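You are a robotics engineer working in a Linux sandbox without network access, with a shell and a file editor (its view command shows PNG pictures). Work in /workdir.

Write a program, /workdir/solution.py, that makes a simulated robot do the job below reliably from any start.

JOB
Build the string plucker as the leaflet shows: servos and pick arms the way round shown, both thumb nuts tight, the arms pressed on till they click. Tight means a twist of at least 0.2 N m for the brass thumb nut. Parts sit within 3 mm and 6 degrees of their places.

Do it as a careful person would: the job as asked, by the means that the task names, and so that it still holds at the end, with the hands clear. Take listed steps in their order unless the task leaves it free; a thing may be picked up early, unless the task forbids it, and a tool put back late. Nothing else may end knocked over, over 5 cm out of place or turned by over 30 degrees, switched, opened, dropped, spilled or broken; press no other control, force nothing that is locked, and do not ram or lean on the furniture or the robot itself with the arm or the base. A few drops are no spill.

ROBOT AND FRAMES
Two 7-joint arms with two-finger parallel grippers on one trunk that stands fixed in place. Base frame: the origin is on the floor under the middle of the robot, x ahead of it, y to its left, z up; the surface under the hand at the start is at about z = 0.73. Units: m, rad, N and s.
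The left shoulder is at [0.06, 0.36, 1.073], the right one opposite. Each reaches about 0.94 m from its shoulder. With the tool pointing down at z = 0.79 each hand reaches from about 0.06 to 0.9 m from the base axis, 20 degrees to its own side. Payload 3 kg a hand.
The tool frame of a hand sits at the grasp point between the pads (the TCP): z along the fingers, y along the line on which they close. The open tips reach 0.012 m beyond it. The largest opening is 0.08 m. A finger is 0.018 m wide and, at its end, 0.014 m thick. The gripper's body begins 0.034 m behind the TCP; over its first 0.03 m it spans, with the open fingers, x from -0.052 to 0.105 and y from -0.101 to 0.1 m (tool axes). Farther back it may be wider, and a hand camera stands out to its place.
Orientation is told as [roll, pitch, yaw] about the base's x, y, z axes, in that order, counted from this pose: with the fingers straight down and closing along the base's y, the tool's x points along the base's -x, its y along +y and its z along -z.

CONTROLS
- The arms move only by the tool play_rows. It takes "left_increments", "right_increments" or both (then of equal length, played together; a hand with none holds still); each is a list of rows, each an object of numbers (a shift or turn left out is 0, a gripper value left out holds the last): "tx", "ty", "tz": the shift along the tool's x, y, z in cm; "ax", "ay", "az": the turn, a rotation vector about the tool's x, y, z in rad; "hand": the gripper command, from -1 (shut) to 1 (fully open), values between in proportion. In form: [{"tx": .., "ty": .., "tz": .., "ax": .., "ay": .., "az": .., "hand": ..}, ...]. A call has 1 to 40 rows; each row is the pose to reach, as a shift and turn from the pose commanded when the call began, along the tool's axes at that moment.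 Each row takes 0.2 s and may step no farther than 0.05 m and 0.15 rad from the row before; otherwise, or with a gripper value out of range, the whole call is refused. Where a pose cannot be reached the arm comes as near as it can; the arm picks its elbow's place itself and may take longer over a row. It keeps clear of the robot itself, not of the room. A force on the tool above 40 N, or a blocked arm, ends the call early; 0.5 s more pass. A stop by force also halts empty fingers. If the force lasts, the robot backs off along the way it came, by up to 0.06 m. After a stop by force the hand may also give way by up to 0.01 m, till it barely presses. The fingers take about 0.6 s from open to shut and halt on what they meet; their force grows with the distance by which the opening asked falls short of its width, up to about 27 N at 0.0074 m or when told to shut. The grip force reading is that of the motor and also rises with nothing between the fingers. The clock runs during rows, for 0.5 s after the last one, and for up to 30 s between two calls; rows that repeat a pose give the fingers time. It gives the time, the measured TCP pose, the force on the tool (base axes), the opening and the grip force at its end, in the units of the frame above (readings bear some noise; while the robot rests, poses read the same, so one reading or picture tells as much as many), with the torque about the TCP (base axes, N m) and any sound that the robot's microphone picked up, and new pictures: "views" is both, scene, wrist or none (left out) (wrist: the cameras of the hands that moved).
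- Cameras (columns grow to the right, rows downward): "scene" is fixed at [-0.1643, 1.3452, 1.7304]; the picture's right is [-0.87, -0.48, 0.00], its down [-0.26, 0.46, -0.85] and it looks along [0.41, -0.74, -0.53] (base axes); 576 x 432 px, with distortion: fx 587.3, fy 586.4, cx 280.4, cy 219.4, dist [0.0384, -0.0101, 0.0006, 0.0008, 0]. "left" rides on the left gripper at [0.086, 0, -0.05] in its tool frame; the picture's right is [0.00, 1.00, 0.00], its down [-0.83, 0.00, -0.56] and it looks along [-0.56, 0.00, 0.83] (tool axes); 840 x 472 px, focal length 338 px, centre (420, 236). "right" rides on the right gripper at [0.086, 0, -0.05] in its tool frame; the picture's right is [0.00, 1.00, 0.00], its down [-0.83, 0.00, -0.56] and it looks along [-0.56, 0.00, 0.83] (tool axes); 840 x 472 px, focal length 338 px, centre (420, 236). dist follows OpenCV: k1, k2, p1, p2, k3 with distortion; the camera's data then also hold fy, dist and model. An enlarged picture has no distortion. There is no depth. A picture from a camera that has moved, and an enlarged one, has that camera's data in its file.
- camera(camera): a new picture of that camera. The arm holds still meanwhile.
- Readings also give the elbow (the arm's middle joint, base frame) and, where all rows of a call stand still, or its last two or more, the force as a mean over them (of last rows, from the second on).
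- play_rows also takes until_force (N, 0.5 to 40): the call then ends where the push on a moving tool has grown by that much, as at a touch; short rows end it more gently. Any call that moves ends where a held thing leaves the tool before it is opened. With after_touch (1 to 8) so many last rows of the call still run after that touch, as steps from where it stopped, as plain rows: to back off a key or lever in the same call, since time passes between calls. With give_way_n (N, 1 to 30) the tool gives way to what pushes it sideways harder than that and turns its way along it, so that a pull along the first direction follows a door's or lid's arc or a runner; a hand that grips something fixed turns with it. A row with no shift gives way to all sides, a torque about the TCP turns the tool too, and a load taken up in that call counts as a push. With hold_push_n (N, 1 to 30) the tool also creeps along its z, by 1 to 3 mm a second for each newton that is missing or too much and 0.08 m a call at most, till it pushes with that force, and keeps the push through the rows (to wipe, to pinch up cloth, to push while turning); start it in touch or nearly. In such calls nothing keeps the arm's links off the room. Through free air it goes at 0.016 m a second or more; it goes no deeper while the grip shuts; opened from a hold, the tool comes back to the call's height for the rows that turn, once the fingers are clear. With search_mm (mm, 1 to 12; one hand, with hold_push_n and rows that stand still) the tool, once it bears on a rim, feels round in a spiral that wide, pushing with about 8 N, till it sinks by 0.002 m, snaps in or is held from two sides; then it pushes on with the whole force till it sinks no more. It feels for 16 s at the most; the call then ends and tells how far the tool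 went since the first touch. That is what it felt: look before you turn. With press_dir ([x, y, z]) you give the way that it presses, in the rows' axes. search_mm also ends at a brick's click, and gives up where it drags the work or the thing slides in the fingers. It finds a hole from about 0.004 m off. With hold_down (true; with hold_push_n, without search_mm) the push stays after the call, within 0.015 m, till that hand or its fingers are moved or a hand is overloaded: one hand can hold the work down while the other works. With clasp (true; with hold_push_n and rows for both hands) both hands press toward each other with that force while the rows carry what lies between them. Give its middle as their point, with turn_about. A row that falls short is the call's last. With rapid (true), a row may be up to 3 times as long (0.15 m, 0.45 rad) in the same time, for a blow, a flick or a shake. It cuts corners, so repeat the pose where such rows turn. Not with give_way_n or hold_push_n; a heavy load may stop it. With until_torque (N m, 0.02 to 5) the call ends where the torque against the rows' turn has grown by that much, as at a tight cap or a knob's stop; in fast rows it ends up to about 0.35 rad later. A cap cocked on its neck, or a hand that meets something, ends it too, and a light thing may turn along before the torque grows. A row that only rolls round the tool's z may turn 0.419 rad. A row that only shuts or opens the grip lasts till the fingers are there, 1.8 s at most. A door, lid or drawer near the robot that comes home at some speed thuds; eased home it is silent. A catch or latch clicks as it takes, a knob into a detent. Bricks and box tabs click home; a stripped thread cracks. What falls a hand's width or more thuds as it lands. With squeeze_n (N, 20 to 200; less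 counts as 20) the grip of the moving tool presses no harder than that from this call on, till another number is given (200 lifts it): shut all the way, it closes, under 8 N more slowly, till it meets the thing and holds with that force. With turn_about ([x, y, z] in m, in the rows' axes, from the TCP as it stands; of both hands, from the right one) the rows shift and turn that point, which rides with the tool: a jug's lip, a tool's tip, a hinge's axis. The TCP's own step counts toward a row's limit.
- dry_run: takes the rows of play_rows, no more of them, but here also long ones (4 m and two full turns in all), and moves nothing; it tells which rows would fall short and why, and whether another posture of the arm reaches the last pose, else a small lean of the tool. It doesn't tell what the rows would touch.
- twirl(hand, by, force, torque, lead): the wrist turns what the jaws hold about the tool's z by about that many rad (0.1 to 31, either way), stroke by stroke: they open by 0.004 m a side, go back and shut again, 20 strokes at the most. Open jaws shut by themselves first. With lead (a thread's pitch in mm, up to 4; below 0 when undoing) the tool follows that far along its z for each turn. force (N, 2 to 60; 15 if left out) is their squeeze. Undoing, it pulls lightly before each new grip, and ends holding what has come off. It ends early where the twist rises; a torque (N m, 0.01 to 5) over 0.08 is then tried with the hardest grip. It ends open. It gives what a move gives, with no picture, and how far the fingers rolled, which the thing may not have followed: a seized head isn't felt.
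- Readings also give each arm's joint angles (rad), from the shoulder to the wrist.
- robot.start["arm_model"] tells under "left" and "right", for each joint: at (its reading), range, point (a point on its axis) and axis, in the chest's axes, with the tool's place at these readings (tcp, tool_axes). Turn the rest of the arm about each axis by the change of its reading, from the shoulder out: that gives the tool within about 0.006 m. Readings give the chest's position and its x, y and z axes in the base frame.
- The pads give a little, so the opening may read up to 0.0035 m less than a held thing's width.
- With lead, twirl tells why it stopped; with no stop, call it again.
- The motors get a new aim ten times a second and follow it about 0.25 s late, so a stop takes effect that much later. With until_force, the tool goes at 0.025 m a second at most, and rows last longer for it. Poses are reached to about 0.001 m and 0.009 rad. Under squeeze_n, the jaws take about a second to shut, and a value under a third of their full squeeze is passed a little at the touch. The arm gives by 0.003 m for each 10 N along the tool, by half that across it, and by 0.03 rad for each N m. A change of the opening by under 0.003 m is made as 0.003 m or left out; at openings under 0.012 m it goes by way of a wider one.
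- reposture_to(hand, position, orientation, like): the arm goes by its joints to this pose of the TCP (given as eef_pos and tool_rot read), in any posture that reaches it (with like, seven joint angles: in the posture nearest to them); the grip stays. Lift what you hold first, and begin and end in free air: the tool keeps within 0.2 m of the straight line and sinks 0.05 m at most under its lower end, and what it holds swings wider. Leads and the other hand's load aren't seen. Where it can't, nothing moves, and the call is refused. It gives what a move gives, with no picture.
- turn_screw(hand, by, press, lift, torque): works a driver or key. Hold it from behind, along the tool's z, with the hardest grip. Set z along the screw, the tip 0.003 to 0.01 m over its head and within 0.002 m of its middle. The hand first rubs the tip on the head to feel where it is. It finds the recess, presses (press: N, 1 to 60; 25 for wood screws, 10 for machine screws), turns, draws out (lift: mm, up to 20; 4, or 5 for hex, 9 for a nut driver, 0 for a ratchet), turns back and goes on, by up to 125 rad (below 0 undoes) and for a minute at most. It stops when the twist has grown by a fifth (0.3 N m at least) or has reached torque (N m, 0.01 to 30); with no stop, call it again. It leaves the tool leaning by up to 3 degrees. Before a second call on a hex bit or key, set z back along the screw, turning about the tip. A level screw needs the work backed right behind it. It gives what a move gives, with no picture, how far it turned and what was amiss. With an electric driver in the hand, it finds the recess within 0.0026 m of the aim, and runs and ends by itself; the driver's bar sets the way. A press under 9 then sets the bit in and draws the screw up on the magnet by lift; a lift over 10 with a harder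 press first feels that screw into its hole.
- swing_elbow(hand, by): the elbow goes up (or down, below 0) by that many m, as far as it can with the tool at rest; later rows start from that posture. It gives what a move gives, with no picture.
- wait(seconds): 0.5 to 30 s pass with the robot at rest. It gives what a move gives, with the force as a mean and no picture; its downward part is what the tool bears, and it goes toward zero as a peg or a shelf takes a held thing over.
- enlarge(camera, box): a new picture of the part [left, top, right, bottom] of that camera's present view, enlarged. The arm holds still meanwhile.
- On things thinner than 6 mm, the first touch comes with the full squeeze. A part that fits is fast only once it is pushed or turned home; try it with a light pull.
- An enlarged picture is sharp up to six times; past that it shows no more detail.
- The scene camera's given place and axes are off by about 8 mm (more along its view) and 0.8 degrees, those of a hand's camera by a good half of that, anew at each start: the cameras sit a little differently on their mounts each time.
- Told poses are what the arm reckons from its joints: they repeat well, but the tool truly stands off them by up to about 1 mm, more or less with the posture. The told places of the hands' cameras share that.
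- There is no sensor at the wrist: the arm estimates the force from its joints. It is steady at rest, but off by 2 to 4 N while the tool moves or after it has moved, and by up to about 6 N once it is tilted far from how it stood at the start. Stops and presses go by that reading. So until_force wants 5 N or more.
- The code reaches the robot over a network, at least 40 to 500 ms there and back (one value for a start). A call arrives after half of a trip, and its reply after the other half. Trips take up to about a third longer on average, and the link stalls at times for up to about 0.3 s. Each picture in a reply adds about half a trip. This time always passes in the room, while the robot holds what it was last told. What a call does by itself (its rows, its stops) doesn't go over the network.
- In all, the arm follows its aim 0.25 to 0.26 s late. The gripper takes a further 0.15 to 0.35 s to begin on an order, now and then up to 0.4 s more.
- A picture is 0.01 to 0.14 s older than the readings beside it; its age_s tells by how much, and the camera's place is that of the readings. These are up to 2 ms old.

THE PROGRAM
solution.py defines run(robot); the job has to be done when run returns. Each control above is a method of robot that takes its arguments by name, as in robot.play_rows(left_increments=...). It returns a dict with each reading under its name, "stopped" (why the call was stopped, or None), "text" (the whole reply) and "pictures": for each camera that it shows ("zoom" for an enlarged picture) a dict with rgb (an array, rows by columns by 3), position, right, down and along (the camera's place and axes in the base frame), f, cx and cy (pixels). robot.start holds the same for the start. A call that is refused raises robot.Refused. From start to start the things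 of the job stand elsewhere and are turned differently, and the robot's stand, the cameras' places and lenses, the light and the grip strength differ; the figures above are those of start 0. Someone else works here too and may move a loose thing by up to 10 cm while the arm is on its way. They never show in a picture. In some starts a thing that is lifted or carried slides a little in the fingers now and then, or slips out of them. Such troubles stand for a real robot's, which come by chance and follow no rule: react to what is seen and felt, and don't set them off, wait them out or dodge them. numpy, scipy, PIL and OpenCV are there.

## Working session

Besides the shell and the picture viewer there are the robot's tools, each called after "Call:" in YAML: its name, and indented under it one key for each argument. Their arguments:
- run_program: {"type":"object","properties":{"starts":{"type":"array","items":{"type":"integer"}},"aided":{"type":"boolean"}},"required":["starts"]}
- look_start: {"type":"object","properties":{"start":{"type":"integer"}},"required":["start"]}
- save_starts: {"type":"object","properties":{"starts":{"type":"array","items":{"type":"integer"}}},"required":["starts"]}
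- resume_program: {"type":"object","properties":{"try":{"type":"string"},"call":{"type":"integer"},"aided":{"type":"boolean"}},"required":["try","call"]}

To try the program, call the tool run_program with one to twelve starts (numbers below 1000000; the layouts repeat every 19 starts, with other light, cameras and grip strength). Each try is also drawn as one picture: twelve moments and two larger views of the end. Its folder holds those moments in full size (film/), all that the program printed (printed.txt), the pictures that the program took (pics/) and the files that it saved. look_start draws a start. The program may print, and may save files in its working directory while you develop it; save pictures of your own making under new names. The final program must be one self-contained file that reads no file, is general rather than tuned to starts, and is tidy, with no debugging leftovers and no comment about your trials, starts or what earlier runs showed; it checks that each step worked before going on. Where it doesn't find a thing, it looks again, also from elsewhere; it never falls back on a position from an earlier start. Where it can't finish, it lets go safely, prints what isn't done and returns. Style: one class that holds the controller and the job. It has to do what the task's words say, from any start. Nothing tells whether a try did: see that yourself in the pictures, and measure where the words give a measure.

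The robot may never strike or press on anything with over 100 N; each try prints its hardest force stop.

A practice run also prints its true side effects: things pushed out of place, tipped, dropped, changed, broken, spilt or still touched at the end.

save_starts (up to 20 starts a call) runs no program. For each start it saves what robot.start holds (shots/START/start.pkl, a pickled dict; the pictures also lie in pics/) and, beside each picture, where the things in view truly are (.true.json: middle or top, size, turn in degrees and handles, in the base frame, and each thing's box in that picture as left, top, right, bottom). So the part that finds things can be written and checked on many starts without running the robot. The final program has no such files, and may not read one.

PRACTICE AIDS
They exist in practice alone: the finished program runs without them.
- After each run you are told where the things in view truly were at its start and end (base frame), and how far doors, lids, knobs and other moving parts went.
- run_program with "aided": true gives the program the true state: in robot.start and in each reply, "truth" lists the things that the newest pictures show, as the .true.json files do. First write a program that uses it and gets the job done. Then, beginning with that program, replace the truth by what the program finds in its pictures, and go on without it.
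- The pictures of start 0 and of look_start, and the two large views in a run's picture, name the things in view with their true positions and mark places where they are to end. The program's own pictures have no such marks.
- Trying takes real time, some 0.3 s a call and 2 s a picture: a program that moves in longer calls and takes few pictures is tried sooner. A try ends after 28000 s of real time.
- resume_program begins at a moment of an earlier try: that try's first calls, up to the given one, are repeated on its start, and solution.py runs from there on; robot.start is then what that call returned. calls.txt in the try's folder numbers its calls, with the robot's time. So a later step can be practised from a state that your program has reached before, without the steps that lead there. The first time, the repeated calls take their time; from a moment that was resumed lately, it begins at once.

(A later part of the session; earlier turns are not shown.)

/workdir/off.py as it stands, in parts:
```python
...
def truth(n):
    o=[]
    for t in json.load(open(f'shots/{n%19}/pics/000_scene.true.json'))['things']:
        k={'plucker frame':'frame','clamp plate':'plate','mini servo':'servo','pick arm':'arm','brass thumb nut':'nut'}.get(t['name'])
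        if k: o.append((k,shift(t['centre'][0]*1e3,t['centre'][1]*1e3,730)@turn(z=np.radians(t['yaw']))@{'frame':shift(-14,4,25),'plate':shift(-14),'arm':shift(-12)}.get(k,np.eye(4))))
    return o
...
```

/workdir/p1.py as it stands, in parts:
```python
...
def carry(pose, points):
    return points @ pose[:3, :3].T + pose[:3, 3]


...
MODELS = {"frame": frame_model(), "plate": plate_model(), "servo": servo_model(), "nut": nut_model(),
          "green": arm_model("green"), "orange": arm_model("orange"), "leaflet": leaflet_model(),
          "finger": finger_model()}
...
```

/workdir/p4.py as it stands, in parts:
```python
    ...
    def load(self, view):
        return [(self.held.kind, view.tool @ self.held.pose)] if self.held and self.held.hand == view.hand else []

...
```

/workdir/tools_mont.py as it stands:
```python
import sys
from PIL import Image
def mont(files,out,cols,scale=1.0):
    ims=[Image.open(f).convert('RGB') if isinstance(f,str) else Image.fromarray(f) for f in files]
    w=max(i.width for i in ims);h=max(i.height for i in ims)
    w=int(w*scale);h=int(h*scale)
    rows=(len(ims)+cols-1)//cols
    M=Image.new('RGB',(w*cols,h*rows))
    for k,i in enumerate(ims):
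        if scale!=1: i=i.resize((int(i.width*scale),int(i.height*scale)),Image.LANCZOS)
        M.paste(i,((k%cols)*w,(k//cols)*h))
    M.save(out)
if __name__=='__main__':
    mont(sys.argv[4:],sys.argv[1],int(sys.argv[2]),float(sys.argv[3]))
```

```bash
cd /workdir && cat p4.py p5.py
```

```text
    def remount(self, hand, correction, views):
        self.mount[hand] = correction @ self.mount[hand]
        for view in views:
            view.pose = view.tool @ self.mount[view.hand]

    def find_fingertips(self, hand, views, leeway):
        """Corrects where the camera sits on the hand, so that it sees the fingertips where they are."""
        own = [SimpleNamespace(**{**vars(view), "pose": self.mount[hand]}) for view in views if view.hand == hand][-3:]
        shares = np.linspace(0, 1, 9)[:, None, None]
        points = (TIP_EDGES[:, 0] * (1 - shares) + TIP_EDGES[:, 1] * shares).reshape(-1, 3)
        directions = np.tile(unit(TIP_EDGES[:, 1] - TIP_EDGES[:, 0]), (2 * len(shares), 1))

        def fit(guess):
            def edges_of(view, motion):
                tip, pose = points + [0, view.opening / 2, 0], motion @ guess
                return carry(pose, np.r_[tip, tip * [1, -1, 1]]), directions @ pose[:3, :3].T

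            motion, score, _ = fit_edges(own, edges_of, guess, [4, 4, 4, 1e-4, 1e-4, 0.006], 3)
            return score, motion @ guess

        guesses = [shift(*CAMERA[:3, :3] @ np.multiply(steps, (4, 4, 9))) for steps in product(leeway, repeat=3)]
        self.remount(hand, inv(max(map(fit, guesses), key=lambda result: result[0])[1]), views)

    def level_camera(self, hand, views):
        """Corrects how the camera is turned on the hand, so that it sees the frame lie level."""
        errors, used = [], []
        for _, tool in self.viewpoints(hand, self.frame[:3, 3]):
            if len(errors) < 2 and len(used) < 4 and all(tool[:3, 0] @ other < 0.7 for other in used):
                used.append(tool[:3, 0])
                self.travel(hand, tool)
                views.append(self.look(hand))
                score, pose = self.search_assembly(views[-1], [np.eye(4)], 15, 0.02)
                if score > 0.65:
                    errors.append(np.cross(pose[:3, 2], UP) @ tool[:3, :3])
        if errors:
            self.remount(hand, turn(*np.mean(errors, axis=0)), views)
            self.find_fingertips(hand, views, [0])
            self.track_assembly([views[-1]])

    def search_assembly(self, view, motions, reach, tilt=0.004):
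        """The frame's best pose near those that the motions give, after its score."""
        bare = SimpleNamespace(**{**vars(view), "fingers": []})
        best = (0.0, self.frame)
        for share, motion in match_edges(bare, self.assembly(), motions, reach, 22)[:4]:
            for width in (6, 2):
                bodies = [(kind, motion @ pose) for kind, pose in self.assembly()]
                step, score, _ = fit_bodies([view], bodies, self.load(view), motion @ self.frame,
                                            [9, 9, 3, tilt, tilt, 0.1], width)
                motion = step @ motion
            if share > 0.3 and score > best[0]:
                best = (score, motion @ self.frame)
        return best

    def track_assembly(self, views):
        """Fits the frame anew where it is thought to be, and tells whether it is still there."""
        level = shift(*self.frame[:3, 3]) @ turn(z=np.arctan2(self.frame[1, 0], self.frame[0, 0]))
        bodies = [(kind, level @ inv(self.frame) @ pose) for kind, pose in self.assembly()]
        fits = [fit_bodies(views, bodies, self.load(views[0]), level, [4, 4, 1.5, 0.003, 0.003, 0.04], reach)[:2]
                for reach in (2, 5)]
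        motion, score = max(fits, key=lambda fit: fit[1])
        if score > 0.6:
            self.frame = motion @ level
        return score > 0.6

    def find_frame(self, views):
        known, best = self.frame, (0.68, self.frame)
        for view in views:
            middle = meet_plane(view, view.centre, (TABLE + BLOCK) * UP)
            if middle[0] < 900 and best[0] < 0.85:
                self.frame = shift(*middle)
                turns = [self.frame @ heading @ inv(self.frame) for heading in headings(90)]
                best = max(best, self.search_assembly(view, turns, 200), key=lambda result: result[0])
        self.frame = best[1]
        return self.frame is not known

    def relocate_frame(self, view):
        """Finds the frame after it has moved: in this view, else from farther up."""
        turns = [self.frame @ turn(z=yaw) @ inv(self.frame) for yaw in np.linspace(-0.6, 0.6, 31)]
        score, pose = self.search_assembly(view, turns, 110)
        if score > 0.72:
            self.frame = pose
            return
        for _, tool in self.viewpoints(view.hand, self.frame[:3, 3], 170)[:9:3]:
            self.go(view.hand, tool)
            if self.find_frame([self.look(view.hand)]):
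                break
        else:
            any(self.find_frame(self.survey(viewpoints)) for viewpoints in self.VIEWPOINTS)
        raise RuntimeError("the frame was not where it had been")

    def find_leaflet(self, views):
        guesses = [shift(900, 0, TABLE) @ turn(z=yaw) for yaw in np.linspace(-0.2, 0.2, 21)]
        best = 0.2
        for view in views:
            if meet_plane(view, view.centre, TABLE * UP)[0] > 700:
                bare = SimpleNamespace(**{**vars(view), "fingers": []})
                share, pose = match_edges(bare, [("leaflet", np.eye(4))], guesses, 250, 18)[0]
                motion, score, _ = fit_bodies([view], [("leaflet", pose)], [], pose, [9, 9, 1, 0.005, 0.005, 0.1], 6)
                if score > 0.6 and share * score > best:
                    best, self.leaflet = share * score, motion @ pose
        return self.leaflet is not None

    def neighbours(self, view, point):
        """The bodies that may hide something at that point from the view."""
        ray = point + unit(view.pose[:3, 3] - point) * np.array([[20], [45]])
        return [(kind, pose) for kind, pose in self.bodies()
                if norm(carry(pose, MODELS[kind].middle) - point) > APART.get(kind, 16)
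                and norm(carry(pose, MODELS[kind].cloud[::8])[:, None] - ray, axis=2).min() < 30] + self.load(view)

    def refine(self, view, kind, pose):
        """The part as it lies on the table near this pose, with a score from 0 to 1 for how well it fits."""
        model = MODELS[kind]
        middle = shift(*carry(pose, model.middle))
        blockers = self.neighbours(view, middle[:3, 3])
        yaws = {"nut": 0, "plate": 0.025}.get(kind, 0.1) * np.arange(-2, 3)
        guesses = [middle @ turn(z=yaw) @ inv(middle) @ pose for yaw in set(yaws)]
        pose = match_colours(view, kind, guesses, 12, UP, blockers)[0][1]
        spread = [3, 3, 0.6, 0.003, 0.003, 1e-4 if kind == "nut" else 0.15]
        motion, edges, _ = fit_bodies([view], [(kind, pose)], blockers, middle, spread, 2.5 * model.pitch + 1)
        colours = match_colours(view, kind, [motion @ pose], 2, UP, blockers)[0][0]
        score = (colours + edges) / 2 if colours > 0.35 and edges > 0.3 else 0.0
        return SimpleNamespace(kind=kind, pose=motion @ pose, score=score, view=view, misses=0)

    def identify(self, view, kind, spot):
        """The part of this kind that shows at the spot, tried both ways round, or None."""
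        guesses = [shift(*spot) @ heading @ shift(*-MODELS[kind].middle)
                   for heading in headings({"nut": 1, "plate": 60}.get(kind, 24))]
        colours, pose = match_colours(view, kind, guesses, 70 if kind == "plate" else 25)[0]
        if colours < 0.25:
            return None
        parts = [self.refine(view, kind, pose)]
        if kind != "nut":
            parts.append(self.refine(view, kind, parts[0].pose @ shift(24 * (kind in ARMS)) @ turn(z=np.pi)))
        return max((part for part in parts if part.score), key=lambda part: part.score, default=None)

    def note_parts(self, view):
        """Brings the list of loose parts up to date with what the view shows."""
        fixed = self.bodies()[len(self.loose):] + self.load(view)
        eye, seen = view.pose[:3, 3], []
        for kind in KEY_COLOURS:
            middle, apart = MODELS[kind].middle, APART.get(kind, 16)
            taken = [carry(pose, middle) for other, pose in fixed if other == kind]
            for spot in colour_spots(view, kind, TABLE + middle[2]) if self.wanted(kind) else []:
                if (not 250 < spot[0] < 1020 or abs(spot[1]) > 620 or hidden(view, spot[None], fixed)[0]
                        or any(norm(np.cross(unit(spot - eye), place - eye)) < apart + 5 for place in taken)):
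                    continue
                new = self.identify(view, kind, spot)
                if new:
                    taken.append(carry(new.pose, middle))
                    part = next((old for old in self.loose
                                 if old.kind == kind and norm(carry(old.pose, middle) - taken[-1]) < apart), new)
                    if part is new:
                        self.loose.append(new)
                    elif new.score > min(part.score, 0.7):
                        part.pose, part.score, part.view = new.pose, new.score, view
                    seen.append(id(part))
        self.loose = [part for part in self.loose if id(part) in seen or not self.is_gone(view, part)]

    def is_gone(self, view, part):
        """Whether the part's place is in plain sight and shows nothing of its colour."""
        points = carry(part.pose, MODELS[part.kind].cloud[::max(1, len(MODELS[part.kind].cloud) // 150)])
        if not in_picture(view, points).all() or hidden(view, points, self.bodies(part) + self.load(view)).mean() > 0.1:
            return False
        columns, rows = project(view, points).astype(int).T
        return (norm(points[0] - view.pose[:3, 3]) < 300
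                and colour_map(view, KEY_COLOURS[part.kind])[rows, columns].mean() < 0.02)

    def wanted(self, kind):
        return sum(other == kind for other, _ in SEATS) - sum(other == kind for other, _ in self.built)

    def survey(self, viewpoints):
        views = []
        for hand, *place in viewpoints:
            self.travel(hand, tool_pose(*place), None if self.held else 80)
            views.append(self.look(hand))
        return views

    def get_bearings(self):
        """Calibrates the hands' cameras and finds the frame, the leaflet and the loose parts."""
        views = []
        for viewpoints in self.VIEWPOINTS:
            fresh = self.survey(viewpoints)
            views += fresh
            for hand in HANDS:
                self.find_fingertips(hand, views, [-1, 0, 1])
            if self.find_leaflet(fresh) & (self.frame is not None or self.find_frame(fresh)):
                break
        if self.frame is None:
            raise RuntimeError("the frame is nowhere to be seen")
        for hand in reversed(HANDS):
            self.level_camera(hand, views)
        for view in views:
            self.note_parts(view)

    def load(self, view):
        return [(self.held.kind, view.tool @ self.held.pose)] if self.held and self.held.hand == view.hand else []

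    def track_load(self, view):
        """Finds how the held part sits in the fingers now."""
        (kind, pose), = self.load(view)
        pads = view.tool @ shift(z=7)
        guesses = [pads @ turn(y=tilt) @ inv(pads) @ pose for tilt in np.linspace(-0.6, 0.6, 13)]
        guesses = [pose] + [guess for _, guess in match_colours(view, kind, guesses, 10, view.tool[:3, 0], [])[:2]]
        spread = [1.5, 0.7, 1.5, 0.015, 0.05, 1e-4 if kind == "nut" else 0.04]
        fits = [fit_bodies([view], [(kind, guess)], self.assembly(), pads, spread, 2.5) for guess in guesses]
        best = int(np.argmax([fit[1] for fit in fits] - np.array([0, 0.04, 0.04])))
        if fits[best][1] < 0.45:
            raise RuntimeError(f"the {kind} part does not sit in the fingers as it should")
        self.held.pose = inv(view.tool) @ fits[best][0] @ guesses[best]

    # ------------------------------------------------------------ planning

    def effort(self, hand, grasp, pose, cloud, gap):
        """What speaks against holding a part at this pose so, with the jaws wider by gap; infinite if impossible."""
        tool = pose @ grasp.pose
        cost = strain(hand, tool)
        if cost == np.inf:
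            return cost
        boxes = hand_boxes(min(grasp.width + gap, 80))
        room = min(clearance(tool, boxes[:6], cloud), clearance(tool, boxes[6:], cloud) - 2,
                   lowest(tool, boxes[6:]) - TABLE - 3)
        return cost + grasp.cost + 6 / (room + 1) if room > 0.8 else np.inf

    def seat_efforts(self, kind, seat, cloud):
        """For each hand and grasp that can mount a part there: (effort, the seat as it is to be turned)."""
        efforts = {}
        for hand, (index, grasp) in product(HANDS, enumerate(GRASPS[kind])):
            if grasp.drop is not None and abs(grasp.tilt) <= {"nut": 0, "plate": 0.8}.get(kind, 0.4):
                seats = [seat @ heading for heading in headings(6 if kind == "nut" else 1)]
                options = [(self.effort(hand, grasp, self.frame @ shift(z=grasp.drop) @ turned, cloud, 3), turned)
                           for turned in seats]
                efforts[hand, index] = min(options, key=lambda option: option[0])
        return {key: option for key, option in efforts.items() if option[0] < np.inf}

    def pick_efforts(self, kind, pose, cloud, keys=None):
        keys = product(HANDS, range(len(GRASPS[kind]))) if keys is None else keys
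        efforts = {(hand, index): self.effort(hand, GRASPS[kind][index], pose, cloud, 11) for hand, index in keys}
        return {key: effort for key, effort in efforts.items() if effort < np.inf}

    def free_spots(self, kind, cloud, near):
        """Places on the bare table with room for such a part and the fingers, the handiest first."""
        grid = np.array(list(product(np.arange(400.0, 800, 20), np.arange(-320.0, 321, 20))))
        room = KDTree(cloud[:, :2]).query(grid)[0] - (150 if kind == "plate" else 40)
        costs = norm(grid - near[:2], axis=1) - 6 * np.minimum(room, 30)
        spots = []
        for index in np.argsort(costs):
            if room[index] > 0 and all(norm(grid[index] - spot) > 70 for spot in spots):
                spots.append(grid[index])
        return spots[:8]

    def plan(self, parts, seat):
        """The easiest way to get one of the parts to its seat: straight there, or else by way of a free spot."""
        kind, plans = parts[0].kind, []
        for by_spot in (False, True):
            for part in parts:
                cloud = self.obstacles(part)
                seats, picks = self.seat_efforts(kind, seat, cloud), self.pick_efforts(kind, part.pose, cloud)
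                if by_spot:
                    ways = self.ways_by_spot(part, picks, seats, cloud, carry(self.frame, seat[:3, 3]))
                else:
                    ways = [(picks[key] + seats[key][0], key, seats[key][1], None) for key in picks if key in seats]
                plans += [SimpleNamespace(cost=cost + 5 * part.misses, part=part, hand=hand, grasp=GRASPS[kind][index],
                                          seat=turned, spot=spot) for cost, (hand, index), turned, spot in ways]
                if by_spot and ways:
                    break
            if any(plan.cost < 9 for plan in plans):
                break
        return min(plans, key=lambda plan: plan.cost, default=None)

    def ways_by_spot(self, part, picks, seats, cloud, goal):
        ways = []
        for place in self.free_spots(part.kind, cloud, np.array([560, (part.pose[1, 3] + goal[1]) / 4])):
            for heading in headings(1 if part.kind == "nut" else 8):
                spot = shift(*place, TABLE) @ heading @ shift(-MODELS[part.kind].middle[0])
                onward = [effort + seats[key][0]
                          for key, effort in self.pick_efforts(part.kind, spot, cloud, seats).items()]
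                if onward:
                    drops = self.pick_efforts(part.kind, spot, cloud, sorted(picks, key=picks.get)[:8])
                    ways += [(4 + max(picks[key] + effort, min(onward)) + effort / 10, key, None, spot)
                             for key, effort in drops.items()]
            if any(way[0] < 8 for way in ways):
                break
        return ways

    # ------------------------------------------------------------ handling

    def choose(self, kind, seat):
        """A plan for the next part of this kind; it looks over the table again if it knows of none."""
        for viewpoints in (*self.VIEWPOINTS, None):
            parts = [part for part in self.loose if part.kind == kind and part.misses < 3]
            parts = sorted(parts, key=lambda part: 0.1 * part.misses - part.score)[:self.wanted(kind)]
            parts = [part for part in parts if part.score > min(0.65, parts[0].score - 0.01)]
            plan = self.plan(parts, seat) if parts else None
            if plan and (plan.part.score > 0.6 or viewpoints is None):
                return plan
            for view in self.survey(viewpoints or []):
                self.note_parts(view)
        raise RuntimeError(f"no {kind} part is within reach")

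    def pick(self, plan):
        """Looks at the part from close by and picks it up; False if things are no longer as planned."""
        hand, part, grasp = plan.hand, plan.part, plan.grasp
        planned, opening = part.pose, grasp.width + 10
        self.travel(hand, shift(z=40) @ planned @ grasp.pose, opening)
        view = self.look(hand)
        part.score = min(part.score, 0.5)
        self.note_parts(view)
        if part.view is not view or part.score < 0.62:
            part.misses += 1
            return False
        moved = to_vector(inv(planned) @ part.pose)
        if (norm(moved[:3]) > 12 or norm(moved[3:]) > 0.3
                or self.effort(hand, grasp, part.pose, self.obstacles(part), 10) == np.inf):
            return False
        target = part.pose @ grasp.pose
        self.move(hand, shift(z=24) @ target)
        self.settle(hand, shift(z=24) @ target, 1.0)
        if not self.move(hand, target, until_force=8):
            raise RuntimeError(f"the fingers did not get down to the {part.kind} part")
        self.settle(hand, target, 0.7, tries=2)
        self.grip(hand, 0)
        if not -3.5 < self.opening(hand) - grasp.width < 1.5:
            part.misses += 1
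            self.grip(hand, opening + 4)
            raise RuntimeError(f"the fingers did not get hold of the {part.kind} part")
        pose = inv(self.tool(hand)) @ part.pose
        centred = shift(y=-(pose @ grasp.pose)[1, 3]) @ pose
        self.held = SimpleNamespace(hand=hand, kind=part.kind, pose=centred, grasp=grasp, plan=plan)
        self.loose = [other for other in self.loose if other is not part]
        self.rise(hand, 20)
        self.check_hold()
        return True

    def rise(self, hand, height):
        self.move(hand, shift(z=height) @ self.tool(hand), 12.0)

    def check_hold(self):
        if self.opening(self.held.hand) < self.held.grasp.width - 5:
            raise RuntimeError(f"the {self.held.kind} part slipped")

    def release(self, gap):
        """Opens the jaws by gap; the part counts as loose until it is found to sit right."""
        held, self.held = self.held, None
        part = SimpleNamespace(kind=held.kind, pose=self.tool(held.hand) @ held.pose, score=1.0, view=None, misses=0)
        self.loose.append(part)
        self.grip(held.hand, held.grasp.width + gap)
        return part

    def put_down(self, spot):
        hand = self.held.hand
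        self.travel(hand, shift(z=45) @ spot @ inv(self.held.pose))
        self.check_hold()
        view = self.look(hand)
        self.track_load(view)
        self.note_parts(view)
        target = spot @ inv(self.held.pose)
        self.move(hand, shift(z=-3) @ target, until_force=6)
        self.release(10)
        self.rise(hand, 30)

    def line_up(self, seat):
        """Brings the held part just over its seat, going by pictures that show both."""
        hand, kind = self.held.hand, self.held.kind

        def over(height):
            return self.frame @ shift(z=ENTRY[kind] + height) @ seat @ inv(self.held.pose)

        self.travel(hand, over(30 if kind in ("servo", "green", "orange") else 14))
        self.check_hold()
        view = self.look(hand)
        self.track_load(view)
        if not self.track_assembly([view]):
            self.relocate_frame(view)
            raise RuntimeError("the frame has moved")
        self.move(hand, over(5), 8.0)
        if kind == "plate":
            view = self.look(hand)
        else:
            view = self.look_closer(view, carry(self.frame @ seat, ENTRY[kind] * UP), 1.8)
        self.track_load(view)
        if not self.track_assembly([view]):
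            self.relocate_frame(view)
            raise RuntimeError("the frame has moved")
        self.move(hand, over(3))
        self.settle(hand, over(1.5), 0.3, 140 if kind == "plate" else 20, 4)

    def height_over(self, seat):
        return (inv(self.frame @ seat) @ self.tool(self.held.hand) @ self.held.pose)[2, 3]

    def lower(self, hand, depth, force):
        """Goes straight down until that force is felt, by depth at most."""
        return self.move(hand, shift(z=-depth) @ self.tool(hand), 3.0, until_force=force)

    def insert(self, seat, enough):
        """Lowers the held part until it is that near its seat; it feels for the way in if it catches."""
        hand = self.held.hand
        self.check_hold()
        self.lower(hand, self.height_over(seat) + 4, 7)
        self.check_hold()
        if self.height_over(seat) > enough:
            self.play(hand, [{}] * 4, hold_push_n=10, search_mm=2, press_dir=(-self.tool(hand)[2, :3]).tolist())
        if self.height_over(seat) > enough:
            raise RuntimeError(f"the {self.held.kind} part did not go in")
```

```bash
cd /workdir && cat p6.py dev.py build.sh resume.py s0.py off.py lg.sh sv.py ed.py t7.py
```

```text
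    # ------------------------------------------------------------ the job

    def inspect(self, hand, kind, seat):
        """Looks at a part that was let go over its seat; its shift and turn from the seat, or None if it isn't there."""
        height = self.frame[2, 3] + 70 - self.tool(hand)[2, 3]
        self.settle(hand, shift(z=height) @ self.tool(hand), 4)
        view = self.look(hand)
        others = list(self.built)
        self.built = others + [(kind, seat)]
        found = self.track_assembly([view])
        self.built = others
        if not found:
            self.relocate_frame(view)
        pose, sideways = self.frame @ seat, 0.3 if kind == "nut" else 0.7
        spread = [sideways, sideways, 3, 0.03, 0.03, 1e-4 if kind == "nut" else 0.1]
        fits = []
        for guess in (pose @ shift(z=height) for height in (0, 3, 6, 10, 14)):
            motion, score, _ = fit_bodies([view], [(kind, guess)], self.assembly(), guess, spread, 3)
            fits.append((score, to_vector(inv(pose) @ motion @ guess)))
        score, offset = max(fits, key=lambda fit: fit[0])
        return offset if score > 0.65 else None

    @staticmethod
    def sits(kind, offset):
        leeway = 0.012 if kind == "plate" else 0.08
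        return offset is not None and norm(offset[:2]) < 2.5 and offset[2] < 1.6 and norm(offset[3:]) < leeway

    def press(self, hand, point, force):
        """Presses on a point of the assembly with the shut fingertips, and tells whether a click was heard."""
        cloud = self.obstacles()
        tools = [self.frame @ tool_pose(*point + 17 * UP, yaw) for yaw in np.arange(4) * np.pi / 2]
        target = min(tools, key=lambda tool: strain(hand, tool) - tool[:3, 0] @ self.tool(hand)[:3, 0]
                     - 3 * min(clearance(tool, hand_boxes(0), cloud), 3))
        self.go(hand, shift(z=14) @ target)
        self.grip(hand, 0)
        self.settle(hand, target, 0.8)
        self.play(hand, [{}] * 12, hold_push_n=force)
        clicked = any(sound in str(self.reply.get("heard")) for sound in ("snap", "click"))
        self.settle(hand, shift(z=20) @ target, 3)
        return clicked

    def seat_servo(self, hand, seat):
        self.insert(seat, 4)
        self.release(8)
        offset = self.inspect(hand, "servo", seat)
        if offset is not None and not self.sits("servo", offset):
            self.press(hand, carry(seat, np.array([-8, 0, 30 + offset[2]])), 8)
            offset = self.inspect(hand, "servo", seat)
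        return offset

    def seat_plate(self, hand, seat):
        self.insert(seat, self.held.grasp.drop + 1)
        self.release(6)
        offset = self.inspect(hand, "plate", seat)
        for x in (-33, 33):
            if offset is not None and not self.sits("plate", offset):
                self.press(hand, carry(seat @ from_vector(offset), np.array([x, 0, 12.8])), 10)
                offset = self.inspect(hand, "plate", seat)
        return offset

    def free_sweep(self, hand, place, most):
        """The yaws between which the open hand can turn at this place, clockwise and by most rad at most."""
        cloud, boxes = self.obstacles(), hand_boxes(34)
        cloud = cloud[(norm((cloud - place)[:, :2], axis=1) > 16) & (cloud[:, 2] > place[2] - 12)]
        _, yaw, twist = lean_and_yaw(hand, tool_pose(*place))
        twists = np.arange(-2.4, 2.41, 0.1)
        tools = [tool_pose(*place, yaw - twist + other) for other in twists]
        free = [clearance(tool, boxes[:6], cloud) > 2.5 and clearance(tool, boxes[6:], cloud) > 6 for tool in tools]
        spans = [(twists[last], twists[first]) for first, last in combinations(range(len(free)), 2)
                 if all(free[first:last + 1]) and twists[last] - twists[first] < most + 0.01]
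        if not spans:
            raise RuntimeError("there is no room to turn the nut")
        return yaw - twist + np.array(max(spans, key=lambda span: span[0] - span[1] - abs(sum(span)) / 20))

    def regrip(self, hand, target):
        self.grip(hand, 34)
        self.follow(hand, between(hand, self.tool(hand), target))
        self.settle(hand, target, 0.8, tries=1)
        self.grip(hand, 0)
        if not 22 < self.opening(hand) < 27:
            raise RuntimeError("the fingers missed the nut")

    def twist(self, hand):
        return self.reply[f"{hand}_wrist_torque"][2]

    def run_down(self, hand, seat, height):
        """Spins the nut down from that height with the fingertips above the servos; gives the idle twists."""
        def place(lift):
            return carry(self.frame @ seat, (18 + max(lift, 4)) * UP)

        first, last = self.free_sweep(hand, place(0), 3.0)
        self.go(hand, tool_pose(*place(height), first), 34)
        twists = []
        for lift in np.arange(height, -0.8, (last - first) / (2 * np.pi) * PITCH):
            self.regrip(hand, tool_pose(*place(lift), first))
            if not self.move(hand, tool_pose(*place(lift - 1.5), last), until_torque=0.18):
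                break
            twists.append(self.twist(hand))
        self.grip(hand, 34)
        return twists

    def tighten(self, hand, seat, idle):
        """Turns the nut with a deep grip until two strokes in a row have met the twist asked for."""
        place = carry(self.frame @ seat, 13.3 * UP)
        first, last = self.free_sweep(hand, place, 1.1)
        self.go(hand, tool_pose(*place + 16 * UP, first), 34)
        self.settle(hand, tool_pose(*place + 16 * UP, first), 0.8)
        peaks = [0.0]
        while len(peaks) < 12 and min(peaks[-2:]) < 1.2 * TIGHT:
            self.regrip(hand, tool_pose(*place, first))
            twists = []
            for _ in range(8):
                self.play(hand, [{"az": (first - last) / 16}, {"az": (first - last) / 8}])
                twists.append(self.twist(hand) - idle)
            peaks.append(np.mean(sorted(twists)[-3:]))
            log('   twists', np.array(twists), self.opening(hand))
        self.grip(hand, 34)
        return max(peaks)

    def seat_nut(self, hand, seat):
        self.insert(seat, 9)
        height, twists = self.height_over(seat), [0.0]
        self.release(8)
        for _ in range(3):
            twists += self.run_down(hand, seat, height)
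            offset = self.inspect(hand, "nut", seat)
            if offset is None or offset[2] < 1.5:
                break
            height = offset[2]
        log('   idle', np.array(twists))
        if self.sits("nut", offset):
            twist = self.tighten(hand, seat, np.median(twists))
            if twist < TIGHT:
                self.flaws.append(f"a thumb nut took a twist of only {twist:.2f} N m")
            offset = self.inspect(hand, "nut", seat)
        return offset

    def seat_arm(self, hand, seat):
        kind = self.held.kind
        self.insert(seat, 3)
        self.release(4)
        if not any(self.press(hand, carry(seat, 14 * UP), force) for force in (27, 30)):
            self.flaws.append(f"a {kind} arm was not heard to click")
        return self.inspect(hand, kind, seat)

    def mount_part(self, kind, seat):
        """One go at getting a part of this kind onto its seat."""
        if not self.held:
            plan = self.choose(kind, seat)
            if not self.pick(plan):
                return
        plan = self.held.plan
        if plan.spot is not None:
            self.put_down(plan.spot)
            return
        self.line_up(plan.seat)
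        seating = {"servo": self.seat_servo, "plate": self.seat_plate, "nut": self.seat_nut}.get(kind, self.seat_arm)
        offset = seating(plan.hand, plan.seat)
        self.loose.pop()
        if not self.sits(kind, offset):
            raise SystemError(f"the {kind} part does not sit right")
        self.built.append((kind, seat))

    def recover(self, hand):
        if self.held and self.opening(hand) < self.held.grasp.width - 5:
            self.held = None
        if not self.held:
            self.grip(hand, self.opening(hand) + 6)
        self.rise(hand, max(0, TABLE + 100 - self.tool(hand)[2, 3]))

    def build(self):
        self.get_bearings()
        goes = 0
        while len(self.built) < len(SEATS) and goes < 8:
            count = len(self.built)
            try:
                self.mount_part(*SEATS[count])
            except RuntimeError as setback:
                print(f"Setback: {setback}.")
                if "within reach" in str(setback):
                    break
                self.recover(self.hand)
            goes = goes + 1 if len(self.built) == count else 0
        for hand in HANDS:
            self.park(hand)
        print(len(self.built), self.flaws)


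def run(robot):
    Plucker(robot).build()

# ---- development wrapper
import pickle as _pk, time as _time, traceback as _tb
np.set_printoptions(precision=2, suppress=True, linewidth=220)
_log = None
def log(*a):
    global _log
    if _log is None: _log = open('log.txt', 'a')
    print(*[round(float(x), 2) if isinstance(x, (float, np.floating)) else x for x in a], file=_log, flush=True)
def vec(T): return to_vector(T) * [1, 1, 1, 57.3, 57.3, 57.3]
class _Rec:
    def __init__(s, r): s.r = r; s.start = r.start; s.Refused = r.Refused; s.n = 0
    def __getattr__(s, name):
        def f(**kw):
            out = getattr(s.r, name)(**kw); s.n += 1
            extra = {k: v for k, v in out.items() if not k.startswith(('left_', 'right_', 'chest', 'pic', 'text', 'time', 'stopped', 'truth')) and 'joints allow' not in k}
            extra.pop(next((k for k in extra if 'times;' in k), 0), 0)
            if (out.get('stopped') and 'as much as was asked' not in out['stopped']) or extra: log('   #%d' % s.n, name, str(out.get('stopped'))[:110], extra)
            return out
        return f
def _state(s):
    d = {k: x for k, x in vars(s).items() if k not in ('robot', 'reply')}
    d['loose'] = [SimpleNamespace(**{**vars(p), 'view': None}) for p in s.loose]
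    return d
_mv = Plucker.make_view
def _make_view(s, hand, pic):
    v = _mv(s, hand, pic); v.n = s.robot.n
    d = {k: x for k, x in vars(v).items() if k not in ('image', 'maps')}
    d['jpg'] = cv2.imencode('.png', np.asarray(pic['rgb']))[1]
    d['state'] = _state(s)
    d['reply'] = {k: x for k, x in s.reply.items() if k != 'pictures'}
    _pk.dump(d, open('v%03d.pkl' % v.n, 'wb'))
    return v
Plucker.make_view = _make_view

_scores = []
_fb = fit_bodies
def fit_bodies(*a):
    r = _fb(*a); _scores.append(round(float(r[1]), 2)); return r
def _hook(name, after):
    f = getattr(Plucker, name)
    def g(s, *a, **k):
        del _scores[:]; before = SimpleNamespace(frame=s.frame, held=s.held and s.held.pose, t=_time.process_time())
        try: r = f(s, *a, **k)
        except RuntimeError as e: log('!! #%d' % s.robot.n, name, e, _scores[-4:]); raise
        after(s, before, r, *a); return r
    setattr(Plucker, name, g)
def _p(p): return '%s(%d,%d,%d)%.2f' % (p.kind[0], *vec(p.pose)[[0, 1, 5]], p.score)
_hook('get_bearings', lambda s, b, r: log('bearings cpu', _time.process_time() - b.t, vec(s.frame), s.leaflet is not None and vec(s.leaflet), [vec(m @ inv(CAMERA)) for m in s.mount.values()], *map(_p, s.loose)))
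_hook('track_assembly', lambda s, b, r, v: log('  #%d frame' % s.robot.n, _scores, vec(inv(b.frame) @ s.frame)))
_hook('track_load', lambda s, b, r, v: log('  #%d load' % s.robot.n, _scores, vec(s.held.pose @ s.held.grasp.pose), 'op', s.opening(s.held.hand)))
_hook('choose', lambda s, b, r, k, seat: log('#%d t=%d' % (s.robot.n, s.reply['time_s']), len(s.built), _p(r.part), r.hand, 'cost', r.cost, 'w', r.grasp.width, 'tilt', r.grasp.tilt, r.spot is not None and vec(r.spot), 'cpu', _time.process_time()))
_hook('pick', lambda s, b, r, p: log('  #%d pick' % s.robot.n, r, _p(p.part), 'z', p.part.pose[2, 3], r and vec(s.held.pose @ s.held.grasp.pose)))
_hook('insert', lambda s, b, r, seat, e: log('  #%d inserted' % s.robot.n, s.height_over(seat)))
_hook('inspect', lambda s, b, r, *a: log('  #%d inspect' % s.robot.n, _scores[-5:], r is not None and r * [1, 1, 1, 57, 57, 57]))
_hook('relocate_frame', lambda s, b, r, *a: log('  #%d relocated' % s.robot.n, vec(s.frame)))
_hook('mount_part', lambda s, b, r, *a: 0)
_hook('line_up', lambda s, b, r, seat: log('  #%d lined' % s.robot.n, vec(inv(s.frame @ seat) @ s.tool(s.held.hand) @ s.held.pose)))
def run(robot):
    try: Plucker(_Rec(robot)).build()
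    except Exception: log(_tb.format_exc()); print('CRASH')
def short(s):
    return ' | '.join(l for l in s.reply['text'].split('\n') if not any(k in l for k in ('eef_pos','tool_rot','joint angles','elbow','chest','mean force')) and not l.startswith('right_' if getattr(s,'_h','left')=='left' else 'left_'))
cat p[1-9].py dev.py "$@" > solution.py && python -c "import ast;ast.parse(open('solution.py').read())"
"""usage: python resume.py runs/NNN_startX/vNNN.pkl snippet.py  -> solution.py that restores the state and runs go(s)"""
import sys,pickle,base64,subprocess
d=pickle.load(open(sys.argv[1],'rb'))
blob=base64.b64encode(pickle.dumps(d['state'])).decode()
open('_extra.py','w').write(open(sys.argv[2]).read()+f'''
import base64 as _b64
def run(robot):
    r=_Rec(robot); r.n={d['n']}
    s=Plucker(r); vars(s).update(_pk.loads(_b64.b64decode("{blob}")))
    try: go(s)
    except Exception: log(_tb.format_exc()); print('CRASH')
''')
subprocess.run('sh build.sh _extra.py',shell=True)
def tr(s,names=('brass thumb nut','plucker frame')):
    return [(t['name'][:3],t['centre'],t['yaw']) for t in (s.reply['truth']['things'] if isinstance(s.reply['truth'],dict) else s.reply['truth']) if t['name'] in names and t['centre'][2]>.745]
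import pickle,json,glob,time,sys,numpy as np
t0=time.time()
exec(''.join(open(f).read() for f in sorted(glob.glob('p[1-9].py'))))
np.set_printoptions(precision=2,suppress=True,linewidth=200)
from tools_mont import mont
A=np.arcsin(.562); MOUNT=np.eye(4); MOUNT[:3,:3]=np.array([[0,1,0],[-np.cos(A),0,-np.sin(A)],[-np.sin(A),0,np.cos(A)]]).T; MOUNT[:3,3]=86.2,0,-50.4
def mkview(c,op=80,k=np.zeros(6)):
    T=np.eye(4); u,s,vt=np.linalg.svd(np.stack([c['right'],c['down'],c['along']],1)); T[:3,:3]=u@vt; T[:3,3]=np.array(c['position'])*1e3
    im=cv2.GaussianBlur(c['rgb'].astype(np.float32),(0,0),0.7); tool=T@inv(MOUNT)
    w=np.median(((im+3)/(im+3).mean(2,keepdims=True))[::4,::4].reshape(-1,3),0)
    return SimpleNamespace(told=T,pose=T@from_vector(k),focal=c['f'],centre=np.array([c['cx'],c['cy']])-.5,image=im,maps={},white=w,holding=False,tool=tool,
        fingers=[('finger',tool@turn(z=a)@shift(y=op/2)) for a in(0,np.pi)])
def truth(n):
    o=[]
    for t in json.load(open(f'shots/{n%19}/pics/000_scene.true.json'))['things']:
        k={'plucker frame':'frame','clamp plate':'plate','mini servo':'servo','pick arm':'arm','brass thumb nut':'nut'}.get(t['name'])
        if k: o.append((k,shift(t['centre'][0]*1e3,t['centre'][1]*1e3,730)@turn(z=np.radians(t['yaw']))@{'frame':shift(-14,4,25),'plate':shift(-14),'arm':shift(-12)}.get(k,np.eye(4))))
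    return o
def sur(n):
    d=glob.glob(f'runs/00[67]_start{n}')[0]
    return [mkview(pickle.load(open(f'{d}/sur_{nm}.pkl','rb'))) for nm in('left0','left1','right0','right1')]
def draw(v,bodies,g=.7,step=None):
    im=(255*(np.clip(v.image,0,255)/255.)**g).astype(np.uint8).copy()
    for b in bodies:
        P,_=outline(v,[b],step or 5*norm(b[1][:3,3]-v.pose[:3,3])/v.focal,bodies)
        for u in project(v,P[in_picture(v,P)]): cv2.circle(im,tuple(int(x) for x in np.round(u*16)),10,(255,0,255),-1,cv2.LINE_AA,4)
    return im[::-1,::-1]
def ldv(f):
    d=pickle.load(open(f,'rb')); v=SimpleNamespace(**d); v.rgb=cv2.imdecode(v.jpg,1); v.image=cv2.GaussianBlur(v.rgb.astype(np.float32),(0,0),0.7); v.maps={}; return v
def restore(v):
    s=Plucker(SimpleNamespace(start=v.reply)); vars(s).update(pickle.loads(pickle.dumps(v.state))); return s
def vec(T): return to_vector(T)*[1,1,1,57.3,57.3,57.3]
# sh lg.sh RUN FROM TO : log lines of calls FROM..TO
awk -v a=$2 -v b=$3 '{ if (match($0,/#[0-9]+/)) n=substr($0,RSTART+1,RLENGTH-1)+0; if (n>=a && n<=b) print }' runs/$1/log.txt | grep -v "None {'stops so far" | sed 's/; the commanded pose[^{]*//' | cut -c1-${4:-190}
"""python sv.py RUN n1 n2 ... [-k kinds] [-raw] -> v/a.png"""
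from off import *
args=sys.argv[1:]; run=glob.glob('runs/'+args[0])[0]; kinds=None; raw='-raw' in args; scale=1.0
if '-k' in args: kinds=args[args.index('-k')+1].split(',')
if '-s' in args: scale=float(args[args.index('-s')+1])
ims=[]
for a in args[1:]:
    if not a.isdigit(): break
    v=ldv(f'{run}/v{int(a):03d}.pkl'); s=restore(v)
    im=np.ascontiguousarray(draw(v,[] if raw else [b for b in s.bodies()+s.load(v) if (kinds is None and b[0]!='leaflet' or kinds and b[0] in kinds) and in_picture(v,carry(b[1],MODELS[b[0]].cloud)).any()]))
    cv2.putText(im,a,(5,25),0,.8,(255,255,0),2); ims.append(im)
mont(ims,'v/a.png',1 if len(ims)==1 else 2 if scale>.7 else 3,scale)
def sub(f,*pairs):
    s=open(f).read()
    for a,b in pairs:
        assert s.count(a)>=1,(f,a)
        s=s.replace(a,b)
    open(f,'w').write(s)
def cut(f,a,b,new):
    s=open(f).read(); i=s.index(a); j=s.index(b,i) if b else len(s)
    open(f,'w').write(s[:i]+new+s[j:])
from off import *
LF={0:(926,110),1:(976,10),2:(930,-53),3:(1028,74),4:(985,-42),5:(1029,48),6:(933,-47),7:(931,67),8:(933,-106),9:(1030,-56),10:(929,-26),11:(934,15),12:(1030,-105),13:(976,110),14:(926,-40),15:(1020,12),16:(935,-41),17:(985,88),18:(926,-40)}
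for n in map(int,sys.argv[1:]):
    T=truth(n); s=Plucker(SimpleNamespace(start={})); s.frame=T[0][1]; s.leaflet=shift(LF[n][0]-91,LF[n][1],730); a=0; o=[]; t=time.time()
    for k,p in T[1:]:
        if k=='arm': k=('green','orange')[a%2]; a+=1
        if k=='nut': p=shift(*p[:3,3])
        s.loose.append(SimpleNamespace(kind=k,pose=p,score=1,view=None,misses=0))
    for k,seat in SEATS:
        for _ in range(4):
            p=s.plan([q for q in s.loose if q.kind==k],seat)
            if p is None: o.append(k[0].upper()+'-NONE'); break
            o.append('%s%s%.0f%s%s'%(k[0],p.hand[0].upper(),p.cost,'t%.0f/%d'%(p.grasp.tilt*57,p.grasp.width) if p.grasp.cost else '','>' if p.spot is not None else ''))
            if p.spot is None: s.loose=[q for q in s.loose if q is not p.part]; break
            p.part.pose=p.spot
        s.built.append((k,seat))
    print(n,'%.0fs'%(time.time()-t),*o)
```

```bash
cd /workdir && export OPENBLAS_NUM_THREADS=1 && cat > t10.py <<'E'
from off import *
LF={0:(926,110),1:(976,10),2:(930,-53),3:(1028,74),4:(985,-42),5:(1029,48),6:(933,-47),7:(931,67),8:(933,-106),9:(1030,-56),10:(929,-26),11:(934,15),12:(1030,-105),13:(976,110),14:(926,-40),15:(1020,12),16:(935,-41),17:(985,88),18:(926,-40)}
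for n in range(19):
    T=truth(n); P=np.array([carry(p,MODELS['green' if k=='arm' else k].middle) for k,p in T]); i=P[:,1].argmin(); j=P[:,0].argmax(); l=P[:,1].argmax()
    st=carry(T[0][1],np.array([[-112,0,0],[140,0,0.]]))
    print(n,LF[n],'minY',T[i][0],P[i,:2].round(),int(P[i,1]-LF[n][1]),'maxY',int(P[l,1]-LF[n][1]),'maxX',T[j][0],P[j,:2].round(),int(P[j,0]-LF[n][0]+91),'minX',int(P[:,0].min()-LF[n][0]+91),'studs',st[:,:2].round().ravel())
for r in ('019_start19','019_start26'):
    o=[]
    for f in sorted(glob.glob(f'runs/{r}/v*.pkl')):
        d=pickle.load(open(f,'rb')); j=d['reply']['right_joint angles']; l=d['reply']['left_joint angles']
        s='%.1f,%.1f|%.1f,%.1f'%(l[1],l[2],j[1],j[2])
        if not o or o[-1][1]!=s: o.append((d['n'],s))
    print(r,*['%d:%s'%x for x in o])
E
python t10.py
```

```text
0 (926, 110) minY nut [ 670. -273.] -383 maxY 331 maxX arm [795. -77.] -39 minX -395 studs [634. 231. 664. -20.]
1 (976, 10) minY arm [ 657. -320.] -330 maxY 371 maxX plate [812.  18.] -73 minX -447 studs [670. -32. 684. 220.]
2 (930, -53) minY nut [ 502. -330.] -277 maxY 379 maxX arm [ 803. -176.] -36 minX -395 studs [ 639.   58.  647. -194.]
3 (1028, 74) minY arm [ 858. -302.] -375 maxY 311 maxX servo [922. 367.] -15 minX -402 studs [540.  98. 792.  98.]
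4 (985, -42) minY arm [ 664. -381.] -338 maxY 348 maxX arm [ 823. -180.] -71 minX -402 studs [ 669. -120.  691.  131.]
5 (1029, 48) minY arm [ 842. -262.] -309 maxY 392 maxX arm [ 929. -205.] -9 minX -374 studs [ 756.    5.  730. -246.]
6 (933, -47) minY nut [ 632. -381.] -334 maxY 273 maxX servo [868. 226.] 26 minX -424 studs [ 419.   41.  628. -100.]
7 (931, 67) minY arm [ 579. -314.] -380 maxY 407 maxX servo [797. 332.] -42 minX -386 studs [620. 120. 374.  68.]
8 (933, -106) minY arm [ 663. -503.] -396 maxY 286 maxX servo [810. 180.] -31 minX -425 studs [ 656.   45.  660. -207.]
9 (1030, -56) minY arm [ 752. -380.] -323 maxY 335 maxX servo [913. 219.] -26 minX -447 studs [ 755.  101.  769. -151.]
10 (929, -26) minY arm [ 521. -373.] -347 maxY 271 maxX nut [ 850. -364.] 12 minX -416 studs [ 657.   80.  657. -172.]
11 (934, 15) minY arm [ 728. -365.] -380 maxY 318 maxX plate [773.   7.] -69 minX -484 studs [ 651.  139.  637. -113.]
12 (1030, -105) minY arm [ 641. -443.] -338 maxY 322 maxX plate [875. -85.] -64 minX -414 studs [ 770.   26.  774. -226.]
13 (976, 110) minY arm [ 876. -184.] -293 maxY 360 maxX arm [ 876. -184.] -9 minX -403 studs [688. 112. 459.   5.]
14 (926, -40) minY arm [ 830. -336.] -295 maxY 388 maxX arm [ 830. -336.] -4 minX -449 studs [ 654.  131.  632. -120.]
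15 (1020, 12) minY arm [ 820. -292.] -303 maxY 250 maxX arm [ 896. -255.] -32 minX -478 studs [ 749.  150.  741. -102.]
16 (935, -41) minY arm [ 539. -355.] -314 maxY 371 maxX nut [ 798. -346.] -46 minX -383 studs [ 628. -182.  624.   70.]
17 (985, 88) minY nut [ 667. -278.] -366 maxY 365 maxX plate [825. 115.] -69 minX -391 studs [723. 258. 719.   6.]
18 (926, -40) minY arm [ 803. -287.] -246 maxY 415 maxX arm [ 803. -287.] -32 minX -460 studs [ 681. -120.  429. -106.]
019_start19 3:0.2,0.1|-0.7,-0.2 5:0.6,0.1|-0.7,-0.2 7:0.6,0.2|-0.7,-0.2 10:-0.7,-0.2|0.4,0.2 12:-0.7,-0.2|0.6,0.2 14:-0.7,-0.2|0.2,0.2 16:-0.7,-0.2|0.8,0.2 18:-0.7,-0.2|0.9,0.4 21:0.4,0.1|-0.6,0.0 23:0.5,0.3|-0.6,0.0 25:0.4,0.3|-0.6,0.0 31:0.7,0.6|-0.6,0.0 45:0.7,0.4|-0.6,0.0 51:0.6,0.0|-0.6,0.0 54:0.7,0.0|-0.6,0.0 63:0.6,0.0|-0.6,0.0 65:0.5,0.0|-0.6,0.0 71:0.9,0.6|-0.6,0.0 85:0.3,0.2|-0.6,0.0 91:0.6,0.6|-0.6,0.0 94:0.7,0.6|-0.6,0.0 100:0.6,0.6|-0.6,0.0 102:0.3,0.2|-0.6,0.0 110:0.7,0.6|-0.6,0.0 113:0.8,0.6|-0.6,0.0 122:0.7,0.6|-0.6,0.0 124:0.9,0.2|-0.6,0.0 131:0.7,0.1|-0.6,0.0 145:1.0,0.5|-0.6,0.0 162:0.7,0.5|-0.6,0.0 175:0.5,0.1|-0.6,0.0 181:0.6,0.3|-0.6,0.0 254:0.5,0.1|-0.6,0.0 281:0.5,0.4|-0.6,0.0 284:-0.7,0.2|0.7,0.1 294:0.2,0.6|-0.6,-0.1 296:0.7,0.5|-0.6,-0.1 298:0.7,0.6|-0.6,-0.1 301:-0.7,0.2|0.4,0.3 303:-0.7,0.2|0.7,0.3 305:-0.7,0.2|0.2,0.3 307:-0.7,0.2|0.7,0.3 313:-0.7,0.2|0.8,0.2 316:-0.7,0.2|0.9,0.2 332:-0.7,0.2|0.8,0.3 341:-0.7,0.2|0.8,0.4 344:0.2,0.5|-0.7,0.1 346:0.7,0.4|-0.7,0.1 348:0.7,0.5|-0.7,0.1 351:-0.7,0.1|0.5,0.6 353:-0.7,0.1|0.7,0.6 355:-0.7,0.1|0.2,0.6 357:-0.7,0.1|0.3,0.5 359:-0.7,0.1|0.6,0.5 361:-0.7,0.1|0.8,0.5 363:-0.7,0.1|0.4,0.7 366:0.4,0.6|-0.7,0.3 368:0.8,0.4|-0.7,0.3 370:0.6,0.4|-0.7,0.3 372:0.3,0.4|-0.7,0.3 375:-0.7,0.2|0.8,0.5 378:0.2,0.5|-0.7,0.3 380:0.7,0.5|-0.7,0.3 382:0.7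,0.6|-0.7,0.3 385:-0.7,0.2|0.5,0.8 387:-0.7,0.2|0.8,0.8 389:-0.7,0.2|0.3,1.0 391:-0.7,0.2|0.4,0.8 393:-0.7,0.2|0.7,0.7 395:-0.7,0.2|0.9,0.7 397:-0.7,0.2|0.5,1.0 400:0.4,0.6|-0.7,0.5 402:0.8,0.5|-0.7,0.5 404:0.6,0.4|-0.7,0.5 406:0.3,0.4|-0.7,0.5 409:-0.7,0.3|0.9,0.7 412:0.2,0.6|-0.7,0.5 414:0.7,0.5|-0.7,0.5 416:0.7,0.6|-0.7,0.5 419:-0.7,0.2|-0.6,2.1 421:-0.7,0.2|-0.8,2.3 423:-0.7,0.2|-0.3,2.1 425:-0.7,0.2|-0.5,2.0 427:-0.7,0.2|-0.8,2.2 429:-0.7,0.2|-0.9,2.3 431:-0.7,0.2|-0.5,2.2
019_start26 3:0.2,0.1|-0.7,-0.1 5:0.6,0.1|-0.7,-0.1 7:0.6,0.2|-0.7,-0.1 10:-0.6,-0.2|0.4,0.3 12:-0.6,-0.2|0.7,0.3 14:-0.6,-0.2|0.2,0.3 16:-0.6,-0.2|0.5,0.4 18:-0.6,-0.2|0.5,0.6 21:0.2,0.2|-0.7,0.2 23:0.2,0.3|-0.7,0.2 25:0.3,0.2|-0.7,0.2 33:0.7,0.3|-0.7,0.2 41:0.5,0.2|-0.7,0.2 44:0.6,0.2|-0.7,0.2 53:0.5,0.2|-0.7,0.2 55:0.2,0.4|-0.7,0.2 63:0.4,0.2|-0.7,0.2 66:0.5,0.2|-0.7,0.2 75:0.4,0.3|-0.7,0.2 77:0.3,-0.4|-0.7,0.2 79:0.3,0.2|-0.7,0.2 85:0.4,0.3|-0.7,0.2 97:0.3,0.3|-0.7,0.2 99:0.6,0.4|-0.7,0.2 106:0.5,0.3|-0.7,0.2 117:1.0,-0.3|-0.7,0.2 123:0.4,0.3|-0.7,0.2 126:0.4,0.2|-0.7,0.2 135:0.4,0.3|-0.7,0.2 137:0.6,-0.1|-0.7,0.2 143:0.6,0.5|-0.7,0.2 148:0.6,0.2|-0.7,0.2 154:0.3,0.3|-0.7,0.2 157:0.4,0.2|-0.7,0.2 166:0.3,0.3|-0.7,0.2 168:1.0,-0.0|-0.7,0.2 177:0.4,0.3|-0.7,0.2 188:0.3,0.3|-0.7,0.2 190:0.5,-0.2|-0.7,0.2 197:0.6,-0.0|-0.7,0.2 251:0.6,0.3|-0.7,0.2 359:0.6,0.2|-0.7,0.2 362:-0.6,0.0|0.8,0.3 369:-0.6,0.0|0.5,0.5 372:-0.6,0.0|0.5,0.4 396:-0.6,0.0|0.5,0.7 409:-0.6,0.0|0.4,0.3 427:-0.6,0.0|0.5,0.6
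```

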